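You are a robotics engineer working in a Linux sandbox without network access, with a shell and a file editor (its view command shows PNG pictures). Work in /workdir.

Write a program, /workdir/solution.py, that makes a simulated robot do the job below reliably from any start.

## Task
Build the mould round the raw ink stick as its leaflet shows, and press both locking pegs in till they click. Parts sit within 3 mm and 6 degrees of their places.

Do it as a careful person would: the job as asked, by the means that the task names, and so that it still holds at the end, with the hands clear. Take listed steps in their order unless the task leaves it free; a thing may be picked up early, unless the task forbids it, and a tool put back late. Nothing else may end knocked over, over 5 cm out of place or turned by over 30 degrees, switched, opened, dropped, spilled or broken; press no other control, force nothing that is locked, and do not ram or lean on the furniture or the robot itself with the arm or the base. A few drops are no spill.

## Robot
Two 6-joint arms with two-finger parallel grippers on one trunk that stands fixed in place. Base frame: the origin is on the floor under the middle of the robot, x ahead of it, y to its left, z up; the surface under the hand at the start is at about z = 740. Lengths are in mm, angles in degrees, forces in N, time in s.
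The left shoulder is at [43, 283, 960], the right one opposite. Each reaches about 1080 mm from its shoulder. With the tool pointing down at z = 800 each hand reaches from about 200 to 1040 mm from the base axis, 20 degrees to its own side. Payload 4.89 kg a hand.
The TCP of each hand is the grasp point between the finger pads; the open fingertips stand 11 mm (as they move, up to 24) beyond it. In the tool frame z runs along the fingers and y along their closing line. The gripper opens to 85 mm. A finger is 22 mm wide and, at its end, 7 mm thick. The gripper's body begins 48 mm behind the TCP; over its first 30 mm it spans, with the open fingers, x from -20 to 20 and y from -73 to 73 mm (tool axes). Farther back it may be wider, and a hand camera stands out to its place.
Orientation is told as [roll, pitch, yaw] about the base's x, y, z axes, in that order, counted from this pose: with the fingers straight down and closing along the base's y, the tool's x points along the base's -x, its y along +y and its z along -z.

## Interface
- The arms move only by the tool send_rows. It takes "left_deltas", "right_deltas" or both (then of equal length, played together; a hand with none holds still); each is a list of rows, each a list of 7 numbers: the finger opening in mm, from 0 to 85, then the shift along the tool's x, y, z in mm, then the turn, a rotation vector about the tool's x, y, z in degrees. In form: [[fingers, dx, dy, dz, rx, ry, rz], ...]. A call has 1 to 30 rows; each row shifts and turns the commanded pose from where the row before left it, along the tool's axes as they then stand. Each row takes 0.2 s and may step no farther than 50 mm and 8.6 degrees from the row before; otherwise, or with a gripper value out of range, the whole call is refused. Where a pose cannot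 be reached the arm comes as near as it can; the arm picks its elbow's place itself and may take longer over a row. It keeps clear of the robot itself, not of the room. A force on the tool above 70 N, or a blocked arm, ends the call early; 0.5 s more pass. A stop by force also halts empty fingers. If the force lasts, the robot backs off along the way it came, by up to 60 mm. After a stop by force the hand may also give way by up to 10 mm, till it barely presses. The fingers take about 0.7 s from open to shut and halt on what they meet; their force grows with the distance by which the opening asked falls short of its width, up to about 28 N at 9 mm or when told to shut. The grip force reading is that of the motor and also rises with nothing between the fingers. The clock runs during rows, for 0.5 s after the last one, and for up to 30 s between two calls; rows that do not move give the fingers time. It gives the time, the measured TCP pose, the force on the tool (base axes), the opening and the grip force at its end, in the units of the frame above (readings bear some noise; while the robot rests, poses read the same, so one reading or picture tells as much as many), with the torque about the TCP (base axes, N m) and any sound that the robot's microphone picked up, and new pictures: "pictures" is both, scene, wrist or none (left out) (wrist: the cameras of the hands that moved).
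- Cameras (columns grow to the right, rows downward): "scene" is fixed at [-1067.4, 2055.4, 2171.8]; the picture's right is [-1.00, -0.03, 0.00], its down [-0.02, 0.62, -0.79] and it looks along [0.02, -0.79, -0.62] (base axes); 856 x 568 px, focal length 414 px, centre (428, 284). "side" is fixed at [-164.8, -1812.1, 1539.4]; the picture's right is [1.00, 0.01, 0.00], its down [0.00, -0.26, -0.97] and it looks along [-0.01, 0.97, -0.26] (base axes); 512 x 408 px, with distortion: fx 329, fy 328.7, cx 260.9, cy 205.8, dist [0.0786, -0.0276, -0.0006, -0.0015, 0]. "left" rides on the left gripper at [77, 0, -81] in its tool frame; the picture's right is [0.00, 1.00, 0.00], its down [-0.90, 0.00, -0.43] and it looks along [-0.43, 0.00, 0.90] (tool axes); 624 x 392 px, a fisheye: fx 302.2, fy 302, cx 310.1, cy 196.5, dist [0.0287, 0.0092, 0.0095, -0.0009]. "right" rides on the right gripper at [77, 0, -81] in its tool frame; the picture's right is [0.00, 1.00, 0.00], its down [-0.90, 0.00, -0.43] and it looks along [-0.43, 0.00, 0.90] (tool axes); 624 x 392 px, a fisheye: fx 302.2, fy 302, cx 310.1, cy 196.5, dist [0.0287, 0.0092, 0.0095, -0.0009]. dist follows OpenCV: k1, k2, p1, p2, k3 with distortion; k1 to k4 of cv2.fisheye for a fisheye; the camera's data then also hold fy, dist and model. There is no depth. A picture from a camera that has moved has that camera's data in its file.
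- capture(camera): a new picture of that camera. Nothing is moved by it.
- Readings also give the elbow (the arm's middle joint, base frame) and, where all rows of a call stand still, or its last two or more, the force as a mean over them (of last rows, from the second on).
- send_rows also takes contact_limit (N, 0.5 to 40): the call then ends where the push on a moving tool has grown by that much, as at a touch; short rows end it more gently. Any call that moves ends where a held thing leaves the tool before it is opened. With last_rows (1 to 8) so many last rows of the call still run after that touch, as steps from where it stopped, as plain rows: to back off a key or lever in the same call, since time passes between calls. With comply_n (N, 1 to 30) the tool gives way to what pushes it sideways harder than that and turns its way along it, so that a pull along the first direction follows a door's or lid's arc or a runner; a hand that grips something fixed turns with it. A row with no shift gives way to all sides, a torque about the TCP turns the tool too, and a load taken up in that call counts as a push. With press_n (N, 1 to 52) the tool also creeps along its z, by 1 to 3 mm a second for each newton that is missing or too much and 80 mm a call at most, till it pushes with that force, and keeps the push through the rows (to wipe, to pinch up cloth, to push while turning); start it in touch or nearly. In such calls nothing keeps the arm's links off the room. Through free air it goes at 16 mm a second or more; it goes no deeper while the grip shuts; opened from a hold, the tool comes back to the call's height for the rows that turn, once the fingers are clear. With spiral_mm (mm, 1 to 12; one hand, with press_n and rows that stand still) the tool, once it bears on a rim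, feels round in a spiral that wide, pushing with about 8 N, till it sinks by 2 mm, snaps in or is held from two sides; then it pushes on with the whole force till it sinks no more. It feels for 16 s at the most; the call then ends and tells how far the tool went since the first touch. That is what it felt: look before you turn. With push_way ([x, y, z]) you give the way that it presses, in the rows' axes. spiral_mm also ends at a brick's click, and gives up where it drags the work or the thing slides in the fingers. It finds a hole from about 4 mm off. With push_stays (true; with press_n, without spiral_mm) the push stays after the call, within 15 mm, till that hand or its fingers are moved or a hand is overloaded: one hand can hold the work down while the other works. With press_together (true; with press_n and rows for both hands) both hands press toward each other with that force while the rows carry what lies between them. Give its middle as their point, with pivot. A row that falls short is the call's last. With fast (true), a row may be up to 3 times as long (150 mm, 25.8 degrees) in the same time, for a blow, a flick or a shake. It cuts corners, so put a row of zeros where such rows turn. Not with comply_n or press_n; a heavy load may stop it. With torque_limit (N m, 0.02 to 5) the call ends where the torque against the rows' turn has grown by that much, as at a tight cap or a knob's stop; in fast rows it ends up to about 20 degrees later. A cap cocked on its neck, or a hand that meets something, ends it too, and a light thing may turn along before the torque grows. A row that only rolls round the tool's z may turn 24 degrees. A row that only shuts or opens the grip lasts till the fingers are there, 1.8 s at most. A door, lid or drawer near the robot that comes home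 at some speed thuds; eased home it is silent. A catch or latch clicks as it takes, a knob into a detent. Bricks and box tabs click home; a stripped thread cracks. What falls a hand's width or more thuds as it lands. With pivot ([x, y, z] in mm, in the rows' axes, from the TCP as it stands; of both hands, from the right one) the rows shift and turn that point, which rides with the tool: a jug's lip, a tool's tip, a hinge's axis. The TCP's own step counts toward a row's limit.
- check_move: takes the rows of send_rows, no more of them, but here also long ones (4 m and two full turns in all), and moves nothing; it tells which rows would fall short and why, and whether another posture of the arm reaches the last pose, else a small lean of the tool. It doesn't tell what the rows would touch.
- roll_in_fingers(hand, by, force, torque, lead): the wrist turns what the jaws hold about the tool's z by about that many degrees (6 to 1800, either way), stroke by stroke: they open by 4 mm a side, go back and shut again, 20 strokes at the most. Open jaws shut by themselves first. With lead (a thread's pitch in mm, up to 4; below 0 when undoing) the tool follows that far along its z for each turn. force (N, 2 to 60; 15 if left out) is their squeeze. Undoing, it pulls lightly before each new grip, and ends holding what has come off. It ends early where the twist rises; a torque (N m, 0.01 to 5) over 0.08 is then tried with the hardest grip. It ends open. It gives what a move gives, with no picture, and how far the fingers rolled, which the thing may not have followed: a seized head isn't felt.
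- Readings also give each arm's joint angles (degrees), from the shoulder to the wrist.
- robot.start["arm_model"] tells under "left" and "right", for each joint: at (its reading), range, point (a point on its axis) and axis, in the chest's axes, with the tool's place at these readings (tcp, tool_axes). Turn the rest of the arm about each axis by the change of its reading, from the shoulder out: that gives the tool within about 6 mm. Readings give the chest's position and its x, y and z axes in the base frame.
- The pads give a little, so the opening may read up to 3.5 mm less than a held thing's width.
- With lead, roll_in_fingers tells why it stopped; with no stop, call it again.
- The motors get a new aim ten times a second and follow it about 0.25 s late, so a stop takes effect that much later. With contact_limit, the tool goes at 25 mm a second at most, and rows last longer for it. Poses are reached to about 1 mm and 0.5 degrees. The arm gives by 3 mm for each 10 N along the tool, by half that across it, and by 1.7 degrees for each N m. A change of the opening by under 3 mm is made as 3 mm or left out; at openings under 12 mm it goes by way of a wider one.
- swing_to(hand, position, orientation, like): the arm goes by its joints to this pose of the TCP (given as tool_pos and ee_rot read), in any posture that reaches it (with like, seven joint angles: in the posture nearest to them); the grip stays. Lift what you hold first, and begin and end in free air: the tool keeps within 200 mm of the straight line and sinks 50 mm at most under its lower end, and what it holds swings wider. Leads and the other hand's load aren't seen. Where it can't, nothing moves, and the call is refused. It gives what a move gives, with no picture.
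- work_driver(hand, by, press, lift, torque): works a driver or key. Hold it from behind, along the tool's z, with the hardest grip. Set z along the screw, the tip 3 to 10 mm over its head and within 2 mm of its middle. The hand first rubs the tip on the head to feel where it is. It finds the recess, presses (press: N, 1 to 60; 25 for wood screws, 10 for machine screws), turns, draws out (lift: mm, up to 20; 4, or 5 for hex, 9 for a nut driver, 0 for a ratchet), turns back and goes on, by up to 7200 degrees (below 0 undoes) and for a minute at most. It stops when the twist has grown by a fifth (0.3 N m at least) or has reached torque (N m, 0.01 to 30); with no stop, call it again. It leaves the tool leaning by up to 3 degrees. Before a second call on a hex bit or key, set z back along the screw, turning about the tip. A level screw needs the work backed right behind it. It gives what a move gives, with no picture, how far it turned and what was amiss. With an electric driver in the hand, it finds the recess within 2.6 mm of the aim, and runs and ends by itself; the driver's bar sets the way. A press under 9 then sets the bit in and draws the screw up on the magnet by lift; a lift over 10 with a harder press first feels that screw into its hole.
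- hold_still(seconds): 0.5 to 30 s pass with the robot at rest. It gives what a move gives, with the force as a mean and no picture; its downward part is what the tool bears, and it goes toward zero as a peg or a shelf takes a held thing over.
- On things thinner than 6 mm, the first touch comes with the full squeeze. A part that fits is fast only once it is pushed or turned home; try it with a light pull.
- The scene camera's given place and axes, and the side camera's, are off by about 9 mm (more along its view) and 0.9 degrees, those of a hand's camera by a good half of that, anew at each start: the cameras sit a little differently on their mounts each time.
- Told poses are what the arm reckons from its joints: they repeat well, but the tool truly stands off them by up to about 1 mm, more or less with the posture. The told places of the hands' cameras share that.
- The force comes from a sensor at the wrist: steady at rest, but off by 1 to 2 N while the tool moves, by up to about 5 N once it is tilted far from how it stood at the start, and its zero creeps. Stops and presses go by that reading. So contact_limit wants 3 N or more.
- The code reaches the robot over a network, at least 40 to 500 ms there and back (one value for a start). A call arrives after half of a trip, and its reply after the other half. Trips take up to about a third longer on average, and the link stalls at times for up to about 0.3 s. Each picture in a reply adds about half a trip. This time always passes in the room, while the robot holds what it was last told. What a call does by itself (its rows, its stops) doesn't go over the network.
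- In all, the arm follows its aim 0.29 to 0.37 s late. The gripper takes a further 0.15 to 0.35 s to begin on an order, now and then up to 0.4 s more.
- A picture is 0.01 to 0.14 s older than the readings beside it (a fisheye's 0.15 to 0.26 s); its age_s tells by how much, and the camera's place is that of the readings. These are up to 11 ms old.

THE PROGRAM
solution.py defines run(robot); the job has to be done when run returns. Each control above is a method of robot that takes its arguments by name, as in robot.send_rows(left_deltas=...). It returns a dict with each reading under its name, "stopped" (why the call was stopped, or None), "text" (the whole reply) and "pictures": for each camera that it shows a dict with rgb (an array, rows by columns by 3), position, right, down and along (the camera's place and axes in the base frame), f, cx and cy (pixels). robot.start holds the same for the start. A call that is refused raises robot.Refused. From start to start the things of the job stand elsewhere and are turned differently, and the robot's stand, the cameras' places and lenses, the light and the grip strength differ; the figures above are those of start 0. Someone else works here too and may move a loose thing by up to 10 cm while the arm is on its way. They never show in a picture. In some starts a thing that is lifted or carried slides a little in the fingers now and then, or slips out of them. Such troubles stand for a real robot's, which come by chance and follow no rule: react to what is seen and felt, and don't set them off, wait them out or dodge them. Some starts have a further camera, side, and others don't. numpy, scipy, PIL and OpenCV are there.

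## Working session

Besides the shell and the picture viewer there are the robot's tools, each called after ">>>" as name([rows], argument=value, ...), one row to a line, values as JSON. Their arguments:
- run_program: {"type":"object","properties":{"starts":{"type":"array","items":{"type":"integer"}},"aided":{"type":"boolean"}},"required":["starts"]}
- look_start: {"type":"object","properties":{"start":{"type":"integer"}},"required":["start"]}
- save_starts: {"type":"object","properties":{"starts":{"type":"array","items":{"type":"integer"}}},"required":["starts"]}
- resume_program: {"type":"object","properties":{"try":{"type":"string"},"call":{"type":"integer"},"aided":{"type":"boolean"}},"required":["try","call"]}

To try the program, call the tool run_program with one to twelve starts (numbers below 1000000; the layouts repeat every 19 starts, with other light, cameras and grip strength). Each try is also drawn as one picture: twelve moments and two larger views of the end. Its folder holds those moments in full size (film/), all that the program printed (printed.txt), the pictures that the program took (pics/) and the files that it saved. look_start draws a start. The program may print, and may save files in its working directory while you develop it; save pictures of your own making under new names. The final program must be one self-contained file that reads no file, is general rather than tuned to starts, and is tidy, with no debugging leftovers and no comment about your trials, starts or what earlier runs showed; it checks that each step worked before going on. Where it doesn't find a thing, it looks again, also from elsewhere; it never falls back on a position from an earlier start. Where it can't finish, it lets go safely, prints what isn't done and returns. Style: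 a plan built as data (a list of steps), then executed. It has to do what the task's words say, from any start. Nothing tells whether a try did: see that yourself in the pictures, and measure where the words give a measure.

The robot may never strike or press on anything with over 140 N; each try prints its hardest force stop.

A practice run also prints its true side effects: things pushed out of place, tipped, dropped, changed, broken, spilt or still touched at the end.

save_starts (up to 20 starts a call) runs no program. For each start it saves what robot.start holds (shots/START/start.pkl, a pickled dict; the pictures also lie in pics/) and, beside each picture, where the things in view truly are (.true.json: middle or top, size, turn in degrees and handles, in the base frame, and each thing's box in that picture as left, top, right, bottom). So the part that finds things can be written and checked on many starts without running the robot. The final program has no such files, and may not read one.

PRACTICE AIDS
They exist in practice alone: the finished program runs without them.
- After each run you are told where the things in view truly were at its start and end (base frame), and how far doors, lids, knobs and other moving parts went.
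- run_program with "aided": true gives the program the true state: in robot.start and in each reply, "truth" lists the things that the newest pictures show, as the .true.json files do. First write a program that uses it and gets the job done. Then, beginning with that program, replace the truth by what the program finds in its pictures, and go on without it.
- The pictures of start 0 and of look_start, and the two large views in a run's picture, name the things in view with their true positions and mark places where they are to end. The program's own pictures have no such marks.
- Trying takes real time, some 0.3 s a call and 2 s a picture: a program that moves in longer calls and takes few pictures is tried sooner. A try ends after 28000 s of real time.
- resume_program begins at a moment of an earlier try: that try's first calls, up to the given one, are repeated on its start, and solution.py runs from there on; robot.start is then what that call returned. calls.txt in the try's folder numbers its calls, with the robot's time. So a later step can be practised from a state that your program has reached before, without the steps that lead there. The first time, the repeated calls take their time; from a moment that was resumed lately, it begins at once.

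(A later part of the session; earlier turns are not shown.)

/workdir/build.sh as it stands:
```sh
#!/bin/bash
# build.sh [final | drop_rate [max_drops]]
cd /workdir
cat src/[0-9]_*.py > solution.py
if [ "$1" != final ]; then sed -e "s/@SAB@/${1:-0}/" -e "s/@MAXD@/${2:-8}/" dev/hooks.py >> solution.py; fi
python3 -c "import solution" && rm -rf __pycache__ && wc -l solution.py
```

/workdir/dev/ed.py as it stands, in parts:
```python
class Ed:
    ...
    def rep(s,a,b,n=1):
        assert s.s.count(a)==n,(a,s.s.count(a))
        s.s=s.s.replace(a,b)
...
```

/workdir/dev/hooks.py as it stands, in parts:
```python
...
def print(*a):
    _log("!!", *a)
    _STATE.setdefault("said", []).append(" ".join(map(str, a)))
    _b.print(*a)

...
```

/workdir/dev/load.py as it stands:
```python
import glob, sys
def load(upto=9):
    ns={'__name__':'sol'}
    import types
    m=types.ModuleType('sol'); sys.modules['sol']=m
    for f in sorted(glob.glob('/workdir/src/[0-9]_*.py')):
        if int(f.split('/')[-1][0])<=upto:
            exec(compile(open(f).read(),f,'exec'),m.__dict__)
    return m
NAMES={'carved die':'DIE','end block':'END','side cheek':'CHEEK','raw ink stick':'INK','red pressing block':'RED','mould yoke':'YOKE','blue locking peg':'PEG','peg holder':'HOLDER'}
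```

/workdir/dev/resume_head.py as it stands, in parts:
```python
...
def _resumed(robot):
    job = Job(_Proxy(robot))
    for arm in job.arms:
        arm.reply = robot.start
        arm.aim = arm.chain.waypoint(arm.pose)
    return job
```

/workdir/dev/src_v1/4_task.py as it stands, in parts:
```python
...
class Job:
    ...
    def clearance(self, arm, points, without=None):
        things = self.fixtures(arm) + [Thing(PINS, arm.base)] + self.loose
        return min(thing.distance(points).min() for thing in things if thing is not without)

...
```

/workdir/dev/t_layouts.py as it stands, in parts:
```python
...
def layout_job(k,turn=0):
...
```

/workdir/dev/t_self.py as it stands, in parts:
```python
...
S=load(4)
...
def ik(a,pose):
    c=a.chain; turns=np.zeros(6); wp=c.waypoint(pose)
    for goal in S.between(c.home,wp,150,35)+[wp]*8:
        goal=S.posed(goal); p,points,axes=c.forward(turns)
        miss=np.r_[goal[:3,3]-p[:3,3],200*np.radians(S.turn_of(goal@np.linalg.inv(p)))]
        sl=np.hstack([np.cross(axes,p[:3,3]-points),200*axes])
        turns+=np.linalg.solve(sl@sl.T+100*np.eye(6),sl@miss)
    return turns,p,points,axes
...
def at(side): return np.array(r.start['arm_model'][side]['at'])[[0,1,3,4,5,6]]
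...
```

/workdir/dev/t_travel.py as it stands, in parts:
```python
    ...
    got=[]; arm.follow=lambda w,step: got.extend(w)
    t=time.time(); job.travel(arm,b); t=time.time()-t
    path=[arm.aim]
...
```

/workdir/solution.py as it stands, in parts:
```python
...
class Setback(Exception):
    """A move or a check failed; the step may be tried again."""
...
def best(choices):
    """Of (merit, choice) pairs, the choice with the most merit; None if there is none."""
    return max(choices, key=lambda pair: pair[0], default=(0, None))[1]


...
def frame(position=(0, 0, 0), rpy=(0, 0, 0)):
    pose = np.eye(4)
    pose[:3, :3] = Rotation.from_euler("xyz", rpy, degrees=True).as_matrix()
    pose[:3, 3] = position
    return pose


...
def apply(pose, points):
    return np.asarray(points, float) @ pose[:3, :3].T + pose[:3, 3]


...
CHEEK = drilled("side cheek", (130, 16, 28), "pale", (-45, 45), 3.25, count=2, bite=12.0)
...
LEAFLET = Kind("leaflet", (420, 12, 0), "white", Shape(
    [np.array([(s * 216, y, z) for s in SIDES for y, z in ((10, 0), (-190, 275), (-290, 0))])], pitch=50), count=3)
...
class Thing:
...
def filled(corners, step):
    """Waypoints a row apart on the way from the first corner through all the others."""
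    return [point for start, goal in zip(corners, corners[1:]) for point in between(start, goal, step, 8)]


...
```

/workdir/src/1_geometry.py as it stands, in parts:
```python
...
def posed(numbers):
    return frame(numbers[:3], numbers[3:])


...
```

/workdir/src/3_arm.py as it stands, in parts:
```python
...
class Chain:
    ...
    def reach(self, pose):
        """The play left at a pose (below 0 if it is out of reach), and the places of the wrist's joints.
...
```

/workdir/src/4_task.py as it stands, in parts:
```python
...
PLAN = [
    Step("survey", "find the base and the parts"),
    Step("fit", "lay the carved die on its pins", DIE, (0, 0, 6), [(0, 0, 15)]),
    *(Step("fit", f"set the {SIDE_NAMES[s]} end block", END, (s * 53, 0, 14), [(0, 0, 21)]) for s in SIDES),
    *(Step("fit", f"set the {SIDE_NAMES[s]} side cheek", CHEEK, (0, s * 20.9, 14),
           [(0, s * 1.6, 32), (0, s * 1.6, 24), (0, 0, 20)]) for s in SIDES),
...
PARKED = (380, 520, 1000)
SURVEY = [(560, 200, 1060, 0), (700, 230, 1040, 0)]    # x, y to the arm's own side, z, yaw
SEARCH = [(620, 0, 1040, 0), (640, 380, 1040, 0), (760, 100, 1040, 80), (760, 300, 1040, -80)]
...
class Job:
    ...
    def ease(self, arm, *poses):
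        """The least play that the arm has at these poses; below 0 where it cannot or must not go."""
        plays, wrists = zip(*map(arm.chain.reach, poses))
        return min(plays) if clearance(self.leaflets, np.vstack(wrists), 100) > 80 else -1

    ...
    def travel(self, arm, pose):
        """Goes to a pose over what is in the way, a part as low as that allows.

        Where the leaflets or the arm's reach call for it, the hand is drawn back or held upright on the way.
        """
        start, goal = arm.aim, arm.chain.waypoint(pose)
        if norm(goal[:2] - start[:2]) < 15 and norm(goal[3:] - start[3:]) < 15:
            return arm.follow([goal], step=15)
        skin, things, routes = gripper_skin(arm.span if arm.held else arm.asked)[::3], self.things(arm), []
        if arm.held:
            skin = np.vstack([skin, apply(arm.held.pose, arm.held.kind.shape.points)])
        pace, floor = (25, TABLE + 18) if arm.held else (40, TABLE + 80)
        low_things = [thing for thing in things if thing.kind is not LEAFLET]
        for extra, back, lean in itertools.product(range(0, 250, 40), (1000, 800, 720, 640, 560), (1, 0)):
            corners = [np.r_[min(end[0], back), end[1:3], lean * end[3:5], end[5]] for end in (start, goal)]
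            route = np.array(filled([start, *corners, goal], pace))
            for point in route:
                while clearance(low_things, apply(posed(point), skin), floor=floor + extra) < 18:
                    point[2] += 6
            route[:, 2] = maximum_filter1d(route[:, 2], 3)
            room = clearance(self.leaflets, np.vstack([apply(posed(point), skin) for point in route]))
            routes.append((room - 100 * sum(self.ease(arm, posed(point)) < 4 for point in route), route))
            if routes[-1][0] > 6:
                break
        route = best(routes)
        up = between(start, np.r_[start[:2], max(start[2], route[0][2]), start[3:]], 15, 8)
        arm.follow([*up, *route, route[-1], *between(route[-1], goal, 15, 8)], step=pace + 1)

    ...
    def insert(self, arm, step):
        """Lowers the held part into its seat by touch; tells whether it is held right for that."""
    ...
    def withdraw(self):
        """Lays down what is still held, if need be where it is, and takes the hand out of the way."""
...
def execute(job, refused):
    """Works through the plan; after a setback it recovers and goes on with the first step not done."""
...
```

```bash
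cd /workdir && ./build.sh final && cd dev && cat > t_five.py <<'EOF'
from t_layouts import *
from t_self import ik, at
np.set_printoptions(suppress=True,precision=0,linewidth=200)
for k,side,a,b in [(0,1,[606.3,-178.6,929.3,0.1,65.,-36.8],[597.9,338.5,910.6,0.,65.,-80.9]),(0,1,[795.2,349.3,900.8,0,-65.,26.3],[736.4,371.7,909.4,0.,65.,-89.7]),
  (1,0,[784.7,-81.5,924.9,0,65.,-175.7],[679.5,-376.,934.7,0,65.,89.8]),(1,1,[568.1,358.8,952.8,0,25.,210.9],[614.5,-115.8,904.3,0.,45.,-125.9]),(17,1,[638.,63.2,950.9,-27.6,-65.,105.7],[594.,344.5,950.4,0,45.,-53.3])]:
    job=layout_job(k); arm=job.arms[side]; arm.aim=np.array(a); got=[]
    arm.follow=lambda w,step: got.extend(w)
    job.travel(arm,S.posed(np.array(b)))
    print(k,arm.side,'goal',got[-1],np.degrees(ik(arm,S.posed(got[-1]))[0])+at(arm.side))
    print([round(arm.chain.reach(S.posed(p))[0]) for p in got])
    print([round((np.degrees(ik(arm,S.posed(p))[0])+at(arm.side))[5]) for p in got])
EOF
python3 t_five.py
```

```text
1683 solution.py
0 right goal [598. 338. 911.  -0.  65. -81.] [ 34.  62.  62. 165.  35. 137.]
[37, 38, 41, 43, 46, 50, 54, 58, 61, 57, 60, 63, 67, 68, 68, 68, 68, 68, 61, 52, 42, 28, -1, 22, 33, 41, 44, 37, 31, 25, 18, 13, 13, 13]
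[16, 21, 25, 29, 33, 37, 40, 43, 46, 49, 56, 63, 70, 77, 84, 90, 96, 102, 108, 113, 119, 124, 129, 128, 126, 126, 125, 126, 127, 129, 132, 137, 137, 137]
0 right goal [736. 372. 909.   0.  65. -90.] [ 32.  84.  15. 148.  39. 145.]
[15, 31, 40, 44, 46, 44, 42, 38, 36, 36, 37, 39, 34, 24, 10, -1, -1, -1, -1, -1, -1, 15, 27, 34, 29, 25, 23, 22, 23, 21, 20, 19, 18, 13, 13, 13]
[7, 8, 9, 10, 11, 12, 13, 20, 27, 35, 43, 51, 57, 63, 68, 73, 77, 81, 85, 88, 92, 97, 101, 107, 114, 122, 131, 142, 152, 150, 149, 148, 146, 145, 145, 145]
1 left goal [ 680. -376.  935.   -0.   65.   90.] [ 33.  75.  31. 156.  41. 147.]
[14, 19, 23, 26, 29, 31, 33, 33, 34, 34, 42, 50, 59, 67, 68, 68, 67, 65, 64, 62, 60, 58, 57, 55, 53, 51, 48, 46, 44, 41, 39, 36, 33, 29, 25, 21, 15, 6, -1, -1, -1, -1, -1, -1, -1, -1, 20, 29, 35, 35, 30, 24, 19, 19, 19]
[-162, -157, -153, -150, -147, -145, -143, -143, -142, -142, -134, -126, -117, -109, -101, -92, -84, -76, -67, -59, -51, -42, -34, -26, -18, -9, -1, 7, 16, 24, 32, 40, 48, 57, 65, 73, 81, 89, 98, 106, 114, 122, 130, 138, 137, 136, 135, 135, 135, 136, 138, 142, 147, 147, 147]
1 right goal [ 614. -116.  904.    0.   45. -126.] [ -8.  25. 123. 181.  57. 127.]
[13, 13, 13, -1, -1, -1, -1, -1, 11, 19, 25, 30, 35, 38, 42, 45, 48, 51, 54, 56, 59, 61, 63, 65, 67, 68, 68, 68, 68, 68, 68, 68, 68, 68, 68, 68, 68, 68, 68, 68, 68, 67, 65, 58, 51, 45, 38, 31, 33, 35, 36, 36, 36, 35, 35, 35]
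[-174, -174, -174, -174, -174, -167, -160, -152, -145, -138, -130, -123, -116, -108, -101, -94, -87, -79, -72, -65, -58, -50, -43, -36, -29, -22, -15, -7, 0, 7, 14, 21, 28, 35, 42, 49, 56, 63, 70, 77, 84, 91, 97, 104, 111, 118, 125, 131, 129, 128, 127, 126, 126, 127, 127, 127]
17 right goal [594. 344. 950.   0.  45. -53.] [35. 74. 16. 90. 45. 88.]
[13, 17, 22, 28, 35, 42, 49, 55, 62, 68, 68, 68, 68, 68, 67, 64, 61, 59, 56, 52, 49, 46, 42, 37, 32, 27, 20, 8, -1, -1, -1, -1, 7, 15, 19, 21, 21, 21]
[-48, -59, -66, -72, -75, -77, -78, -77, -76, -74, -65, -56, -47, -38, -29, -21, -12, -3, 6, 14, 23, 32, 40, 49, 58, 66, 75, 83, 92, 101, 98, 96, 94, 92, 90, 88, 88, 88]
```

```bash
cd /workdir && python3 - <<'EOF'
import sys; sys.path.insert(0,'dev')
from ed import Ed
with Ed('src/4_task.py') as rep:
    rep('''        for extra, back, lean in itertools.product(range(0, 250, 40), (1000, 800, 720, 640, 560), (1, 0)):
            corners = [np.r_[min(end[0], back), end[1:3], lean * end[3:5], end[5]] for end in (start, goal)]
''','''        for extra, (ahead, across), lean in itertools.product(range(0, 250, 40), DETOURS, (1, 0)):
            corners = [(min(x, ahead), arm.sign * max(arm.sign * y, -across), z, lean * roll, lean * pitch, yaw)
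                       for x, y, z, roll, pitch, yaw in (start, goal)]
''')
    rep('''filled([start, *corners, goal], pace))''','''filled([start, *np.array(corners), goal], pace))''')
    rep('''            room = clearance(self.leaflets, np.vstack([apply(posed(point), skin) for point in route]))
            routes.append((room - 100 * sum(self.ease(arm, posed(point)) < 4 for point in route), route))
            if routes[-1][0] > 6:
                break
        route = best(routes)
''','''            room = clearance(self.leaflets, np.vstack([apply(posed(point), skin) for point in route]), 7)
            plays = np.array([self.ease(arm, posed(point)) for point in route])
            if room > 0 and plays.min() > -8:
                routes.append((room + (plays - 4).clip(max=0).sum(), route))
                if routes[-1][0] > 6:
                    break
        if not routes:
            raise Setback(f"the {arm.side} arm has no safe way")
        route = best(routes)
''')
    rep('''SURVEY = [''','''DETOURS = [(1000, 1000), (800, 300), (720, 240), (640, 160), (560, 80)]    # how far ahead and across the TCP may go
SURVEY = [''')
EOF
./build.sh final; cd dev; python3 t_five.py | awk 'NR%3!=0'; cd ..; sed -i 's/^    t=time.time(); job.travel(arm,b); t=time.time()-t/    t=time.time()\n    try: job.travel(arm,b)\n    except S.Setback as e: print("REFUSED",arm.side,bx,by,S.spelled(a).round(),S.spelled(b).round()); continue\n    t=time.time()-t/' dev/t_travel.py; (OMP_NUM_THREADS=1 timeout 500 python3 dev/t_travel.py solution.py 3 1200 "[0,25,45,65,65,69]" > /tmp/old.txt &  OMP_NUM_THREADS=1 timeout 500 python3 dev/t_travel.py solution.py 2 1000 "[45,65,65,69]" > /tmp/new.txt; wait); tail -12 /tmp/old.txt; echo; cat /tmp/new.txt
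```

```text
1689 solution.py
0 right goal [598. 338. 911.  -0.  65. -81.] [ 34.  62.  62. 165.  35. 137.]
[37, 38, 41, 43, 46, 50, 54, 58, 63, 64, 67, 68, 68, 68, 68, 68, 68, 61, 53, 44, 32, 11, 26, 35, 43, 43, 37, 30, 24, 18, 13, 13, 13]
0 right goal [736. 372. 909.   0.  65. -90.] [ 32.  84.  15. 148.  39. 145.]
[15, 36, 44, 49, 53, 55, 56, 57, 51, 48, 45, 44, 45, 47, 50, 53, 57, 53, 50, 49, 49, 51, 45, 39, 33, 27, 21, 16, 12, 10, 11, 12, 14, 15, 16, 13, 13, 13]
1 left goal [ 680. -376.  935.   -0.   65.   90.] [ 33.  75.  31. 156.  41. 147.]
[14, 19, 22, 25, 28, 29, 30, 31, 31, 30, 38, 46, 54, 62, 62, 61, 61, 60, 60, 59, 59, 58, 58, 58, 57, 57, 56, 56, 55, 55, 54, 54, 53, 53, 52, 52, 51, 51, 50, 50, 49, 49, 48, 48, 49, 50, 49, 44, 38, 33, 28, 23, 19, 19, 19]
1 right goal [ 614. -116.  904.    0.   45. -126.] [ -8.  25. 123. 181.  57. 127.]
[13, 13, 12, 11, 10, 17, 25, 31, 34, 37, 40, 43, 45, 48, 50, 52, 54, 56, 58, 60, 62, 63, 65, 66, 68, 68, 68, 68, 68, 68, 68, 68, 68, 68, 68, 68, 68, 68, 68, 68, 68, 68, 67, 60, 54, 47, 40, 33, 34, 36, 36, 37, 36, 35, 35, 35]
17 right goal [594. 344. 950.   0.  45. -53.] [35. 74. 16. 90. 45. 88.]
[13, 17, 22, 28, 35, 41, 48, 55, 62, 65, 64, 63, 62, 61, 59, 58, 57, 56, 54, 53, 52, 50, 49, 47, 45, 44, 42, 40, 38, 35, 33, 31, 29, 27, 24, 21, 21, 21]
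bad reach 0 bad room 0 of 1200 time 0.06 1.0

bad reach 0 bad room 0 of 1000 time 0.08 1.4
```

```bash
cd /workdir && python3 - <<'EOF'
import sys; sys.path.insert(0,'dev')
from ed import Ed
with Ed('src/4_task.py') as rep:
    rep('if room > 0 and plays.min() > -8:','if plays.min() > -8:')
EOF
./build.sh 0 && cat dev/resume_head.py >> solution.py && cat >> solution.py <<'EOF'

def run(robot):
    job = _resumed(robot)
    arm = job.arm = job.arms[0]
    arm.asked = 36
    job.fallen = [Thing(CHEEK, frame((629, -150, 805), (0, 90, 179)) @ frame(rpy=(90, 0, 0)))]
    for s in PLAN[1:5]:
        job.seated[s] = Thing(s.kind, frame(s.seat)); job.done.add(s)
    job.leaflets = [Thing(LEAFLET, frame((895, -64, 740), (0, 0, 91)))]
    try:
        execute(job, robot.Refused)
    finally:
        job.withdraw()
    print("left over", [step.name for step in PLAN if step not in job.done])
EOF
(cd dev; git diff 2>/dev/null; timeout 550 python3 t_layouts.py) 
```

```text
1839 solution.py
0 carv:l0c0 end:l0c0 end:r0c0 side:r0c0 side:r0c0 ink:r0c0 pres:r0c0 yoke:r0c0 peg1/1/0/0 peg0/0/0/0
1 carv:r0c0 end:r0c0 end:r0c0 side:r0c0 side:r0c0 ink:r1c11 pres:r0c0 yoke:r0c0 peg0/0/0/0 peg0/0/1s/1
2 carv:r0c0 end:l0c0 end:l0c0 side:r0c0 side:r0c0 ink:r0c0 pres:l0c0 yoke:r0c0 peg1/0/0/0 peg1/0/0/1s
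3 carv:l0c0 end:r0c0 end:r0c0 side:r0c0 side:r0c0 ink:r0c0 pres:l0c0 yoke:r0c0 peg0/0/0/0 peg1/1/0/0
4 carv:l0c0 end:l0c0 end:l0c0 side:r0c0 side:r0c0 ink:l0c0 pres:l0c0 yoke:r0c0 peg0/0/0/0 peg1s/X/1/X
5 carv:r0c0 end:r0c0 end:r0c0 side:r0c9 side:r0c0 ink:l0c0 pres:l0c0 yoke:r0c0 peg1/0/0/0 peg1/1/0/0
6 carv:l0c0 end:l0c0 end:l0c0 side:r0c0 side:r0c6 ink:l0c0 pres:l0c0 yoke:r0c0 peg1/0/0/1 peg0/1/0/0
7 carv:r0c0 end:r0c0 end:r0c0 side:r0c2 side:r0c0 ink:r0c0 pres:l0c0 yoke:r0c0 peg1/1s/1/0 peg0/1/0/1
8 carv:r0c0 end:r0c0 end:r0c0 side:r0c0 side:r0c0 ink:l0c0 pres:r0c0 yoke:r0c0 peg0/0/0/0 peg1e/1s/1e/1
9 carv:l0c0 end:l0c0 end:r0c0 side:r0c0 side:r0c0 ink:l0c0 pres:l0c0 yoke:r0c0 peg1e/1s/0/0 peg1/0/0/0
10 carv:l0c0 end:r0c0 end:l0c0 side:r0c0 side:r0c0 ink:r0c0 pres:l0c0 yoke:r0c0 peg1/0/0/1 peg0/1/0/0
11 carv:r0c0 end:r0c1 end:r0c0 side:r0c0 side:r0c28 ink:r0c0 pres:r0c6 yoke:r0c0 peg0/0/1/1 peg1s/1s/0/0
12 carv:r0c1 end:r0c0 end:r0c0 side:r0c0 side:r0c0 ink:r0c0 pres:l0c0 yoke:r0c0 peg0/1/0/0 peg1/1/1s/1s
13 carv:l0c0 end:r0c0 end:l0c0 side:r0c0 side:r0c0 ink:l0c2 pres:r0c0 yoke:r0c0 peg1/0/0/0 peg1s/1/0/0
14 carv:l0c0 end:l0c0 end:l0c0 side:r0c0 side:r0c9 ink:l0c0 pres:r0c0 yoke:r0c0 peg0/1/1/0 peg1s/1/0/0
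15 carv:r0c0 end:r0c0 end:l0c0 side:r0c0 side:r0c4 ink:l0c0 pres:l0c0 yoke:l0c0 peg1e/0/0/1s peg0/0/1/0
16 carv:r0c0 end:r0c1 end:r0c0 side:r0c0 side:r0c0 ink:r0c0 pres:r0c0 yoke:r0c0 peg0/0/0/0 peg1/0/1s/1
17 carv:l1c13 end:r0c0 end:r0c0 side:r0c9 side:r0c0 ink:r0c0 pres:l0c0 yoke:r0c0 peg1s/1e/1/1e peg1e/1/0/0
18 carv:r0c2 end:l0c0 end:l0c0 side:r0c0 side:r0c0 ink:l0c0 pres:l0c0 yoke:r0c0 peg1/0/0/1 peg0/1/1/0
```

>>> resume_program(try="034_start70032", call=187, aided=true)

```text
start 70032: the program ran to its end; ended at 826 s after 85 calls; force stops 0; side effects: none; picture: runs/045_start70032/film.png
truly, at the start (base frame, mm): carved die middle [932.0, 219.0, 746.0], turned -167.0 degrees; end block middle [662.0, 83.0, 754.0], turned 43.0 degrees; side cheek middle [870.0, -121.0, 754.0], turned 94.0 degrees; end block middle [593.0, 102.0, 754.0], turned 146.0 degrees; side cheek middle [820.0, -343.0, 754.0], turned 176.0 degrees; raw ink stick middle [674.0, 167.0, 746.0], turned 92.0 degrees; red pressing block middle [799.0, 141.0, 749.0], turned -121.0 degrees; mould yoke middle [645.0, -32.0, 746.0], turned -134.0 degrees; blue locking peg middle [856.0, -27.0, 749.0], turned -11.0 degrees; blue locking peg middle [812.0, -203.0, 749.0], turned -152.0 degrees; brass brush cap middle [720.0, 435.0, 761.0], turned -90.0 degrees; cork stopper middle [797.0, 437.0, 751.0], turned -90.0 degrees; pocket brush middle [639.0, 485.0, 752.0], turned 0.0 degrees; peg holder middle [667.0, -248.0, 756.0], turned -90.0 degrees; brush rest middle [640.0, 500.0, 746.0], turned -90.0 degrees; white mixing dish middle [720.0, 512.0, 749.0], turned -90.0 degrees
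truly, at the end (base frame, mm): carved die middle [797.0, -50.0, 766.0], turned -90.0 degrees; end block middle [797.0, -102.0, 774.0], turned 90.0 degrees; side cheek middle [629.0, -150.0, 805.0], turned 179.0 degrees; end block middle [797.0, 4.0, 774.0], turned 90.0 degrees; side cheek middle [818.0, -50.0, 774.0], turned 90.0 degrees; raw ink stick middle [674.0, 167.0, 746.0], turned 92.0 degrees; red pressing block middle [799.0, 141.0, 749.0], turned -121.0 degrees; mould yoke middle [645.0, -32.0, 746.0], turned -134.0 degrees; blue locking peg middle [856.0, -27.0, 749.0], turned -11.0 degrees; pocket brush middle [639.0, 485.0, 752.0], turned 0.0 degrees; brush rest middle [640.0, 500.0, 746.0], turned -90.0 degrees; blue-bound cane middle [625.0, -755.0, 755.0], turned -179.0 degrees; brass brush cap middle [720.0, 435.0, 761.0], turned -90.0 degrees; white mixing dish middle [720.0, 512.0, 749.0], turned -90.0 degrees; white-bound cane middle [671.0, -755.0, 755.0], turned -179.0 degrees
find the base and the parts: the mould's base was not found
find the base and the parts: the mould's base was not found
find the base and the parts: the mould's base was not found
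left over ['find the base and the parts', 'set the second side cheek', 'put in the ink stick', 'put in the pressing block', 'lay the yoke on the posts', 'stick the first peg in', 'press the first peg home', 'stick the second peg in', 'press the second peg home', 'check the finished mould']
```

```bash
cd /workdir && ./build.sh 0.2 6 && mkdir -p dev/src_v9 && cp src/*.py dev/src_v9/
```

```text
1839 solution.py
```

>>> run_program(starts=[70032,416,410,401,108,402,36,304], aided=true)

```text
start 70032: the program ran to its end; ended at 1173 s after 408 calls; force stops 0; side effects: none; picture: runs/046_start70032/film.png
truly, at the start (base frame, mm): carved die middle [932.0, 219.0, 746.0], turned -167.0 degrees; end block middle [662.0, 83.0, 754.0], turned 43.0 degrees; side cheek middle [870.0, -121.0, 754.0], turned 94.0 degrees; end block middle [593.0, 102.0, 754.0], turned 146.0 degrees; side cheek middle [820.0, -343.0, 754.0], turned 176.0 degrees; raw ink stick middle [674.0, 167.0, 746.0], turned 92.0 degrees; red pressing block middle [799.0, 141.0, 749.0], turned -121.0 degrees; mould yoke middle [645.0, -32.0, 746.0], turned -134.0 degrees; blue locking peg middle [856.0, -27.0, 749.0], turned -11.0 degrees; blue locking peg middle [812.0, -203.0, 749.0], turned -152.0 degrees; brass brush cap middle [720.0, 435.0, 761.0], turned -90.0 degrees; cork stopper middle [797.0, 437.0, 751.0], turned -90.0 degrees; pocket brush middle [639.0, 485.0, 752.0], turned 0.0 degrees; peg holder middle [667.0, -248.0, 756.0], turned -90.0 degrees; brush rest middle [640.0, 500.0, 746.0], turned -90.0 degrees; white mixing dish middle [720.0, 512.0, 749.0], turned -90.0 degrees
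truly, at the end (base frame, mm): carved die middle [797.0, -50.0, 766.0], turned -90.0 degrees; end block middle [797.0, -103.0, 774.0], turned -90.0 degrees; side cheek middle [776.0, -49.0, 774.0], turned 90.0 degrees; end block middle [797.0, 3.0, 774.0], turned -90.0 degrees; side cheek middle [818.0, -50.0, 774.0], turned -90.0 degrees; raw ink stick middle [797.0, -50.0, 778.0], turned 90.0 degrees; red pressing block middle [797.0, -50.0, 793.0], turned -90.0 degrees; mould yoke middle [797.0, -50.0, 809.0], turned 90.0 degrees; blue locking peg middle [797.0, 33.0, 811.0], turned -153.0 degrees; blue locking peg middle [797.0, -133.0, 811.0], turned 162.0 degrees; pocket brush middle [639.0, 485.0, 752.0], turned 0.0 degrees; brush rest middle [640.0, 500.0, 746.0], turned -90.0 degrees; blue-bound cane middle [625.0, -755.0, 755.0], turned -179.0 degrees; brass brush cap middle [720.0, 435.0, 761.0], turned -90.0 degrees; white mixing dish middle [720.0, 512.0, 749.0], turned -90.0 degrees; white-bound cane middle [671.0, -755.0, 755.0], turned -179.0 degrees
lay the carved die on its pins: the carved die does not lie as it did
lay the carved die on its pins: test drop of the carved die
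set the first end block: test drop of the end block
set the first end block: test drop of the end block
stick the second peg in: test drop of the locking peg

start 416: the program ran to its end; ended at 2599 s after 743 calls; force stops 0; side effects: none; picture: runs/046_start416/film.png
truly, at the start (base frame, mm): carved die middle [932.0, 219.0, 746.0], turned -167.0 degrees; end block middle [662.0, 82.0, 754.0], turned 43.0 degrees; side cheek middle [870.0, -121.0, 754.0], turned 94.0 degrees; end block middle [593.0, 102.0, 754.0], turned 146.0 degrees; side cheek middle [820.0, -344.0, 754.0], turned 176.0 degrees; raw ink stick middle [674.0, 166.0, 746.0], turned 92.0 degrees; red pressing block middle [799.0, 141.0, 749.0], turned -121.0 degrees; mould yoke middle [645.0, -32.0, 746.0], turned -134.0 degrees; blue locking peg middle [856.0, -27.0, 749.0], turned -11.0 degrees; blue locking peg middle [812.0, -204.0, 749.0], turned -152.0 degrees; peg holder middle [667.0, -248.0, 756.0], turned -90.0 degrees; brass brush cap middle [720.0, 435.0, 761.0], turned -90.0 degrees; pocket brush middle [639.0, 485.0, 752.0], turned 0.0 degrees; brush rest middle [640.0, 500.0, 746.0], turned -90.0 degrees
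truly, at the end (base frame, mm): carved die middle [797.0, -50.0, 766.0], turned 90.0 degrees; end block middle [797.0, -103.0, 774.0], turned 0.0 degrees; side cheek middle [818.0, -50.0, 774.0], turned -90.0 degrees; end block middle [797.0, 3.0, 774.0], turned -2.0 degrees; side cheek middle [776.0, -50.0, 774.0], turned 90.0 degrees; raw ink stick middle [797.0, -50.0, 778.0], turned 90.0 degrees; red pressing block middle [797.0, -50.0, 793.0], turned -90.0 degrees; mould yoke middle [797.0, -50.0, 809.0], turned 90.0 degrees; blue locking peg middle [850.0, -25.0, 750.0], turned -12.0 degrees; blue locking peg middle [797.0, -133.0, 811.0], turned 33.0 degrees; pocket brush middle [639.0, 485.0, 752.0], turned 0.0 degrees; brush rest middle [640.0, 500.0, 746.0], turned -90.0 degrees; blue-bound cane middle [625.0, -755.0, 755.0], turned -179.0 degrees; brass brush cap middle [720.0, 435.0, 761.0], turned -90.0 degrees; white mixing dish middle [720.0, 512.0, 749.0], turned -90.0 degrees; white-bound cane middle [671.0, -755.0, 755.0], turned -179.0 degrees
ved die on its pins: test drop of the carved die
lay the carved die on its pins: the fingers cannot get round the carved die
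lay the carved die on its pins: the fingers cannot get round the carved die
lay the carved die on its pins: test drop of the side cheek
lay the carved die on its pins: test drop of the carved die
lay the carved die on its pins: the fingers cannot get round the carved die
lay the carved die on its pins: the fingers cannot get round the carved die
lay the carved die on its pins: the fingers cannot get round the carved die
lay the carved die on its pins: the fingers cannot get round the carved die
set the second side cheek: test drop of the side cheek
stick the first peg in: test drop of the locking peg
stick the second peg in: the fingers cannot get round the locking peg
stick the second peg in: the fingers cannot get round the locking peg
stick the second peg in: the fingers cannot get round the locking peg
stick the second peg in: the fingers cannot get round the locking peg
stick the second peg in: the fingers cannot get round the locking peg
stick the second peg in: the fingers cannot get round the locking peg
stick the second peg in: the fingers cannot get round the locking peg
stick the second peg in: the fingers cannot get round the locking peg
stick the second peg in: the fingers cannot get round the locking peg
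stick the second peg in: the fingers cannot get round the locking peg
stick the second peg in: the fingers cannot get round the locking peg
stick the second peg in: the fingers cannot get round the locking peg
stick the second peg in: the fingers cannot get round the locking peg
stick the second peg in: the fingers cannot get round the locking peg
stick the second peg in: the fingers cannot get round the locking peg
stick the second peg in: the fingers cannot get round the locking peg
stick the second peg in: the fingers cannot get round the locking peg
stick the second peg in: the fingers cannot get round the locking peg
stick the second peg in: the fingers cannot get round the locking peg
stick the second peg in: the fingers cannot get round the locking peg
stick the second peg in: the fingers cannot get round the locking peg
stick the second peg in: the fingers cannot get round the locking peg
stick the second peg in: the fingers cannot get round the locking peg
stick the second peg in: the fingers cannot get round the locking peg
Not done: stick the second peg in; press the second peg home; check the finished mould

start 410: the program ran to its end; ended at 1186 s after 433 calls; force stops 0; side effects: none; picture: runs/046_start410/film.png
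truly, at the start (base frame, mm): carved die middle [576.0, 133.0, 746.0], turned -23.0 degrees; end block middle [622.0, -7.0, 754.0], turned 125.0 degrees; side cheek middle [591.0, -335.0, 754.0], turned -171.0 degrees; end block middle [671.0, 117.0, 754.0], turned -94.0 degrees; side cheek middle [806.0, -222.0, 754.0], turned -28.0 degrees; raw ink stick middle [503.0, -118.0, 746.0], turned -94.0 degrees; red pressing block middle [528.0, 36.0, 749.0], turned -87.0 degrees; mould yoke middle [572.0, -50.0, 746.0], turned -90.0 degrees; blue locking peg middle [841.0, -329.0, 749.0], turned -47.0 degrees; blue locking peg middle [627.0, -76.0, 749.0], turned 140.0 degrees; peg holder middle [567.0, -248.0, 756.0], turned -90.0 degrees; brass brush cap middle [620.0, 435.0, 761.0], turned -90.0 degrees; mould leaflet middle [885.0, 43.0, 873.0], turned -91.0 degrees; cork stopper middle [697.0, 437.0, 751.0], turned -90.0 degrees; pocket brush middle [539.0, 485.0, 752.0], turned 0.0 degrees; brush rest middle [540.0, 500.0, 746.0], turned -90.0 degrees
truly, at the end (base frame, mm): carved die middle [697.0, -50.0, 766.0], turned -90.0 degrees; end block middle [697.0, 3.0, 774.0], turned -90.0 degrees; side cheek middle [677.0, -50.0, 774.0], turned -90.0 degrees; end block middle [697.0, -102.0, 774.0], turned -90.0 degrees; side cheek middle [718.0, -50.0, 774.0], turned 90.0 degrees; raw ink stick middle [697.0, -50.0, 778.0], turned -90.0 degrees; red pressing block middle [697.0, -49.0, 793.0], turned -90.0 degrees; mould yoke middle [697.0, -50.0, 809.0], turned -90.0 degrees; blue locking peg middle [697.0, 33.0, 811.0], turned 169.0 degrees; blue locking peg middle [697.0, -133.0, 811.0], turned 163.0 degrees; pocket brush middle [539.0, 485.0, 752.0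], turned 0.0 degrees; brush rest middle [540.0, 500.0, 746.0], turned -90.0 degrees; white mixing dish middle [620.0, 512.0, 749.0], turned -90.0 degrees; blue-bound cane middle [525.0, -755.0, 755.0], turned -179.0 degrees; white-bound cane middle [571.0, -755.0, 755.0], turned -179.0 degrees; teal water pot middle [697.0, 515.0, 761.0], turned -90.0 degrees
set the first end block: test drop of the end block
set the second end block: the end block does not lie as it did
set the first side cheek: test drop of the side cheek
set the first side cheek: test drop of the side cheek
set the first side cheek: test drop of the side cheek
put in the ink stick: test drop of the ink stick

start 401: the program ran to its end; ended at 1141 s after 389 calls; force stops 0; side effects: none; picture: runs/046_start401/film.png
truly, at the start (base frame, mm): carved die middle [597.0, 198.0, 746.0], turned -158.0 degrees; end block middle [716.0, 195.0, 754.0], turned -169.0 degrees; side cheek middle [749.0, -159.0, 754.0], turned 93.0 degrees; end block middle [644.0, 349.0, 754.0], turned 43.0 degrees; side cheek middle [657.0, -256.0, 754.0], turned 49.0 degrees; raw ink stick middle [516.0, 287.0, 746.0], turned 48.0 degrees; red pressing block middle [784.0, 370.0, 749.0], turned 12.0 degrees; mould yoke middle [554.0, 70.0, 746.0], turned -157.0 degrees; blue locking peg middle [638.0, 290.0, 749.0], turned -173.0 degrees; blue locking peg middle [678.0, -117.0, 749.0], turned -63.0 degrees; brass brush cap middle [620.0, 535.0, 761.0], turned -90.0 degrees; cork stopper middle [697.0, 537.0, 751.0], turned -90.0 degrees; teal water pot middle [697.0, 615.0, 761.0], turned -90.0 degrees; white mixing dish middle [620.0, 612.0, 749.0], turned -90.0 degrees; peg holder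 middle [567.0, -148.0, 756.0], turned -90.0 degrees; pocket brush middle [539.0, 585.0, 752.0], turned 0.0 degrees
truly, at the end (base frame, mm): carved die middle [697.0, 50.0, 766.0], turned -90.0 degrees; end block middle [697.0, -3.0, 774.0], turned 0.0 degrees; side cheek middle [718.0, 50.0, 774.0], turned 90.0 degrees; end block middle [697.0, 103.0, 774.0], turned -180.0 degrees; side cheek middle [676.0, 50.0, 774.0], turned 90.0 degrees; raw ink stick middle [697.0, 50.0, 778.0], turned -90.0 degrees; red pressing block middle [697.0, 49.0, 793.0], turned 90.0 degrees; mould yoke middle [697.0, 50.0, 809.0], turned -90.0 degrees; blue locking peg middle [697.0, -33.0, 811.0], turned 180.0 degrees; blue locking peg middle [697.0, 133.0, 811.0], turned -132.0 degrees; pocket brush middle [539.0, 585.0, 752.0], turned 0.0 degrees; brush rest middle [540.0, 600.0, 746.0], turned -90.0 degrees; blue-bound cane middle [525.0, -655.0, 755.0], turned -179.0 degrees; white-bound cane middle [571.0, -655.0, 755.0], turned -179.0 degrees; cane rest middle [592.0, -655.0, 746.0], turned -90.0 degrees; white mixing dish middle [620.0, 612.0, 749.0], turned -90.0 degrees
lay the carved die on its pins: test drop of the carved die
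set the first side cheek: the side cheek does not lie as it did
put in the pressing block: test drop of the pressing block
stick the second peg in: test drop of the locking peg

start 108: the program ran to its end; ended at 1115 s after 420 calls; force stops 0; side effects: none; picture: runs/046_start108/film.png
truly, at the start (base frame, mm): carved die middle [579.0, 384.0, 746.0], turned -30.0 degrees; end block middle [506.0, 110.0, 754.0], turned 165.0 degrees; side cheek middle [590.0, 76.0, 754.0], turned -105.0 degrees; end block middle [824.0, 373.0, 754.0], turned -62.0 degrees; side cheek middle [793.0, -193.0, 754.0], turned -168.0 degrees; raw ink stick middle [767.0, 236.0, 746.0], turned -109.0 degrees; red pressing block middle [499.0, 54.0, 749.0], turned -8.0 degrees; mould yoke middle [621.0, 241.0, 746.0], turned -3.0 degrees; blue locking peg middle [588.0, 186.0, 750.0], turned 155.0 degrees; blue locking peg middle [494.0, -39.0, 749.0], turned 89.0 degrees; brass brush cap middle [620.0, 535.0, 761.0], turned -90.0 degrees; cork stopper middle [697.0, 537.0, 751.0], turned -90.0 degrees; pocket brush middle [539.0, 585.0, 752.0], turned 0.0 degrees; white mixing dish middle [620.0, 612.0, 749.0], turned -90.0 degrees; teal water pot middle [697.0, 615.0, 761.0], turned -90.0 degrees; brush rest middle [540.0, 600.0, 746.0], turned -90.0 degrees
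truly, at the end (base frame, mm): carved die middle [697.0, 50.0, 766.0], turned -90.0 degrees; end block middle [697.0, -3.0, 774.0], turned -90.0 degrees; side cheek middle [676.0, 50.0, 774.0], turned -90.0 degrees; end block middle [697.0, 103.0, 774.0], turned 90.0 degrees; side cheek middle [718.0, 50.0, 774.0], turned 90.0 degrees; red pressing block middle [697.0, 50.0, 793.0], turned -90.0 degrees; mould yoke middle [697.0, 50.0, 809.0], turned -90.0 degrees; blue locking peg middle [697.0, -33.0, 811.0], turned -174.0 degrees; blue locking peg middle [697.0, 133.0, 811.0], turned -179.0 degrees; blue-bound cane middle [525.0, -655.0, 755.0], turned -179.0 degrees; white-bound cane middle [571.0, -655.0, 755.0], turned -179.0 degrees; cane rest middle [592.0, -655.0, 746.0], turned -90.0 degrees; red-bound cane middle [617.0, -655.0, 755.0], turned -179.0 degrees; black-bound cane middle [663.0, -655.0, 755.0], turned -179.0 degrees; cork stopper middle [697.0, 537.0, 751.0], turned -90.0 degrees
set the first end block: the end block slipped from the fingers
set the first side cheek: the side cheek does not lie as it did
put in the ink stick: the ink stick slipped from the fingers
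put in the ink stick: test drop of the ink stick
put in the ink stick: the ink stick slipped from the fingers
put in the ink stick: test drop of the ink stick
put in the ink stick: test drop of the ink stick
stick the first peg in: test drop of the locking peg

start 402: the program ran to its end; ended at 1927 s after 569 calls; force stops 0; side effects: none; picture: runs/046_start402/film.png
truly, at the start (base frame, mm): carved die middle [679.0, 339.0, 746.0], turned 40.0 degrees; end block middle [530.0, 227.0, 754.0], turned 111.0 degrees; side cheek middle [740.0, -293.0, 754.0], turned -49.0 degrees; end block middle [476.0, 5.0, 754.0], turned -178.0 degrees; side cheek middle [725.0, -179.0, 754.0], turned -29.0 degrees; raw ink stick middle [529.0, 165.0, 746.0], turned 13.0 degrees; red pressing block middle [734.0, 187.0, 749.0], turned -89.0 degrees; mould yoke middle [600.0, 121.0, 746.0], turned 89.0 degrees; blue locking peg middle [542.0, -57.0, 749.0], turned 179.0 degrees; blue locking peg middle [510.0, -298.0, 749.0], turned -163.0 degrees; peg holder middle [567.0, -198.0, 756.0], turned -90.0 degrees; brass brush cap middle [620.0, 485.0, 761.0], turned -90.0 degrees; cork stopper middle [697.0, 487.0, 751.0], turned -90.0 degrees; mould leaflet middle [906.0, -17.0, 873.0], turned -91.0 degrees
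truly, at the end (base frame, mm): 
set the first end block: test drop of the end block
set the second end block: test drop of the end block
set the second end block: test drop of the end block
set the second end block: test drop of the end block
set the second end block: no end block was found
set the second end block: no end block was found
set the second end block: no end block was found
Not done: set the second end block; set the first side cheek; set the second side cheek; put in the ink stick; put in the pressing block; lay the yoke on the posts; stick the first peg in; press the first peg home; stick the second peg in; press the second peg home; check the finished mould

start 36: the program ran to its end; ended at 1310 s after 457 calls; force stops 0; side effects: none; picture: runs/046_start36/film.png
truly, at the start (base frame, mm): carved die middle [932.0, 219.0, 746.0], turned -167.0 degrees; end block middle [662.0, 82.0, 754.0], turned 43.0 degrees; side cheek middle [870.0, -121.0, 754.0], turned 94.0 degrees; end block middle [593.0, 102.0, 754.0], turned 146.0 degrees; side cheek middle [820.0, -344.0, 754.0], turned 176.0 degrees; raw ink stick middle [674.0, 166.0, 746.0], turned 92.0 degrees; red pressing block middle [799.0, 141.0, 749.0], turned -121.0 degrees; mould yoke middle [645.0, -32.0, 746.0], turned -134.0 degrees; blue locking peg middle [856.0, -27.0, 749.0], turned -11.0 degrees; blue locking peg middle [812.0, -204.0, 749.0], turned -152.0 degrees; brass brush cap middle [720.0, 435.0, 761.0], turned -90.0 degrees; cork stopper middle [797.0, 437.0, 751.0], turned -90.0 degrees; pocket brush middle [639.0, 485.0, 752.0], turned 0.0 degrees; brush rest middle [640.0, 500.0, 746.0], turned -90.0 degrees; white mixing dish middle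 [720.0, 512.0, 749.0], turned -90.0 degrees; teal water pot middle [797.0, 515.0, 761.0], turned -90.0 degrees
truly, at the end (base frame, mm): carved die middle [797.0, -50.0, 766.0], turned -90.0 degrees; end block middle [797.0, 3.0, 774.0], turned 0.0 degrees; side cheek middle [776.0, -50.0, 774.0], turned 90.0 degrees; end block middle [797.0, -103.0, 774.0], turned 90.0 degrees; side cheek middle [818.0, -50.0, 774.0], turned 90.0 degrees; raw ink stick middle [797.0, -50.0, 778.0], turned 90.0 degrees; red pressing block middle [797.0, -49.0, 793.0], turned -90.0 degrees; mould yoke middle [798.0, -50.0, 809.0], turned -90.0 degrees; blue locking peg middle [797.0, 33.0, 811.0], turned 141.0 degrees; blue locking peg middle [797.0, -133.0, 811.0], turned -168.0 degrees; brush rest middle [640.0, 500.0, 746.0], turned -90.0 degrees; blue-bound cane middle [625.0, -755.0, 755.0], turned -179.0 degrees; brass brush cap middle [720.0, 435.0, 761.0], turned -90.0 degrees; white mixing dish middle [720.0, 512.0, 749.0], turned -90.0 degrees; white-bound cane middle [671.0, -755.0, 755.0], turned -179.0 degrees
put in the pressing block: test drop of the pressing block
put in the pressing block: the pressing block slipped from the fingers
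stick the first peg in: the locking peg slipped from the fingers
stick the second peg in: test drop of the locking peg
stick the second peg in: the fingers met something at the locking peg
stick the second peg in: the fingers met something at the locking peg
stick the second peg in: the fingers met something at the locking peg

start 304: the program ran to its end; ended at 748 s after 277 calls; force stops 0; side effects: none; picture: runs/046_start304/film.png
truly, at the start (base frame, mm): carved die middle [740.0, 258.0, 746.0], turned -124.0 degrees; end block middle [722.0, 367.0, 754.0], turned -42.0 degrees; side cheek middle [720.0, -196.0, 754.0], turned -179.0 degrees; end block middle [825.0, -39.0, 754.0], turned -19.0 degrees; side cheek middle [762.0, -116.0, 754.0], turned 157.0 degrees; raw ink stick middle [569.0, 162.0, 746.0], turned 92.0 degrees; red pressing block middle [596.0, 257.0, 749.0], turned -31.0 degrees; mould yoke middle [663.0, 83.0, 746.0], turned 105.0 degrees; blue locking peg middle [593.0, -236.0, 749.0], turned -179.0 degrees; blue locking peg middle [554.0, -26.0, 749.0], turned 117.0 degrees; peg holder middle [617.0, -148.0, 756.0], turned -90.0 degrees
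truly, at the end (base frame, mm): carved die middle [747.0, 50.0, 766.0], turned -90.0 degrees; end block middle [747.0, -3.0, 774.0], turned 90.0 degrees; side cheek middle [768.0, 50.0, 774.0], turned 90.0 degrees; end block middle [747.0, 103.0, 774.0], turned -90.0 degrees; side cheek middle [727.0, 50.0, 774.0], turned 90.0 degrees; raw ink stick middle [747.0, 51.0, 778.0], turned 90.0 degrees; red pressing block middle [747.0, 51.0, 793.0], turned -90.0 degrees; mould yoke middle [748.0, 50.0, 809.0], turned 90.0 degrees; blue locking peg middle [747.0, 133.0, 811.0], turned -153.0 degrees; blue locking peg middle [747.0, -33.0, 811.0], turned -178.0 degrees; pocket brush middle [589.0, 585.0, 752.0], turned 0.0 degrees; blue-bound cane middle [575.0, -655.0, 755.0], turned -179.0 degrees; brush rest middle [590.0, 600.0, 746.0], turned -90.0 degrees; white-bound cane middle [621.0, -655.0, 755.0], turned -179.0 degrees; brass brush cap middle [670.0, 535.0, 761.0], turned -90.0 degrees; cane rest middle [642.0, -655.0, 746.0], turned -90.0 degrees
put in the pressing block: the pressing block slipped from the fingers
```

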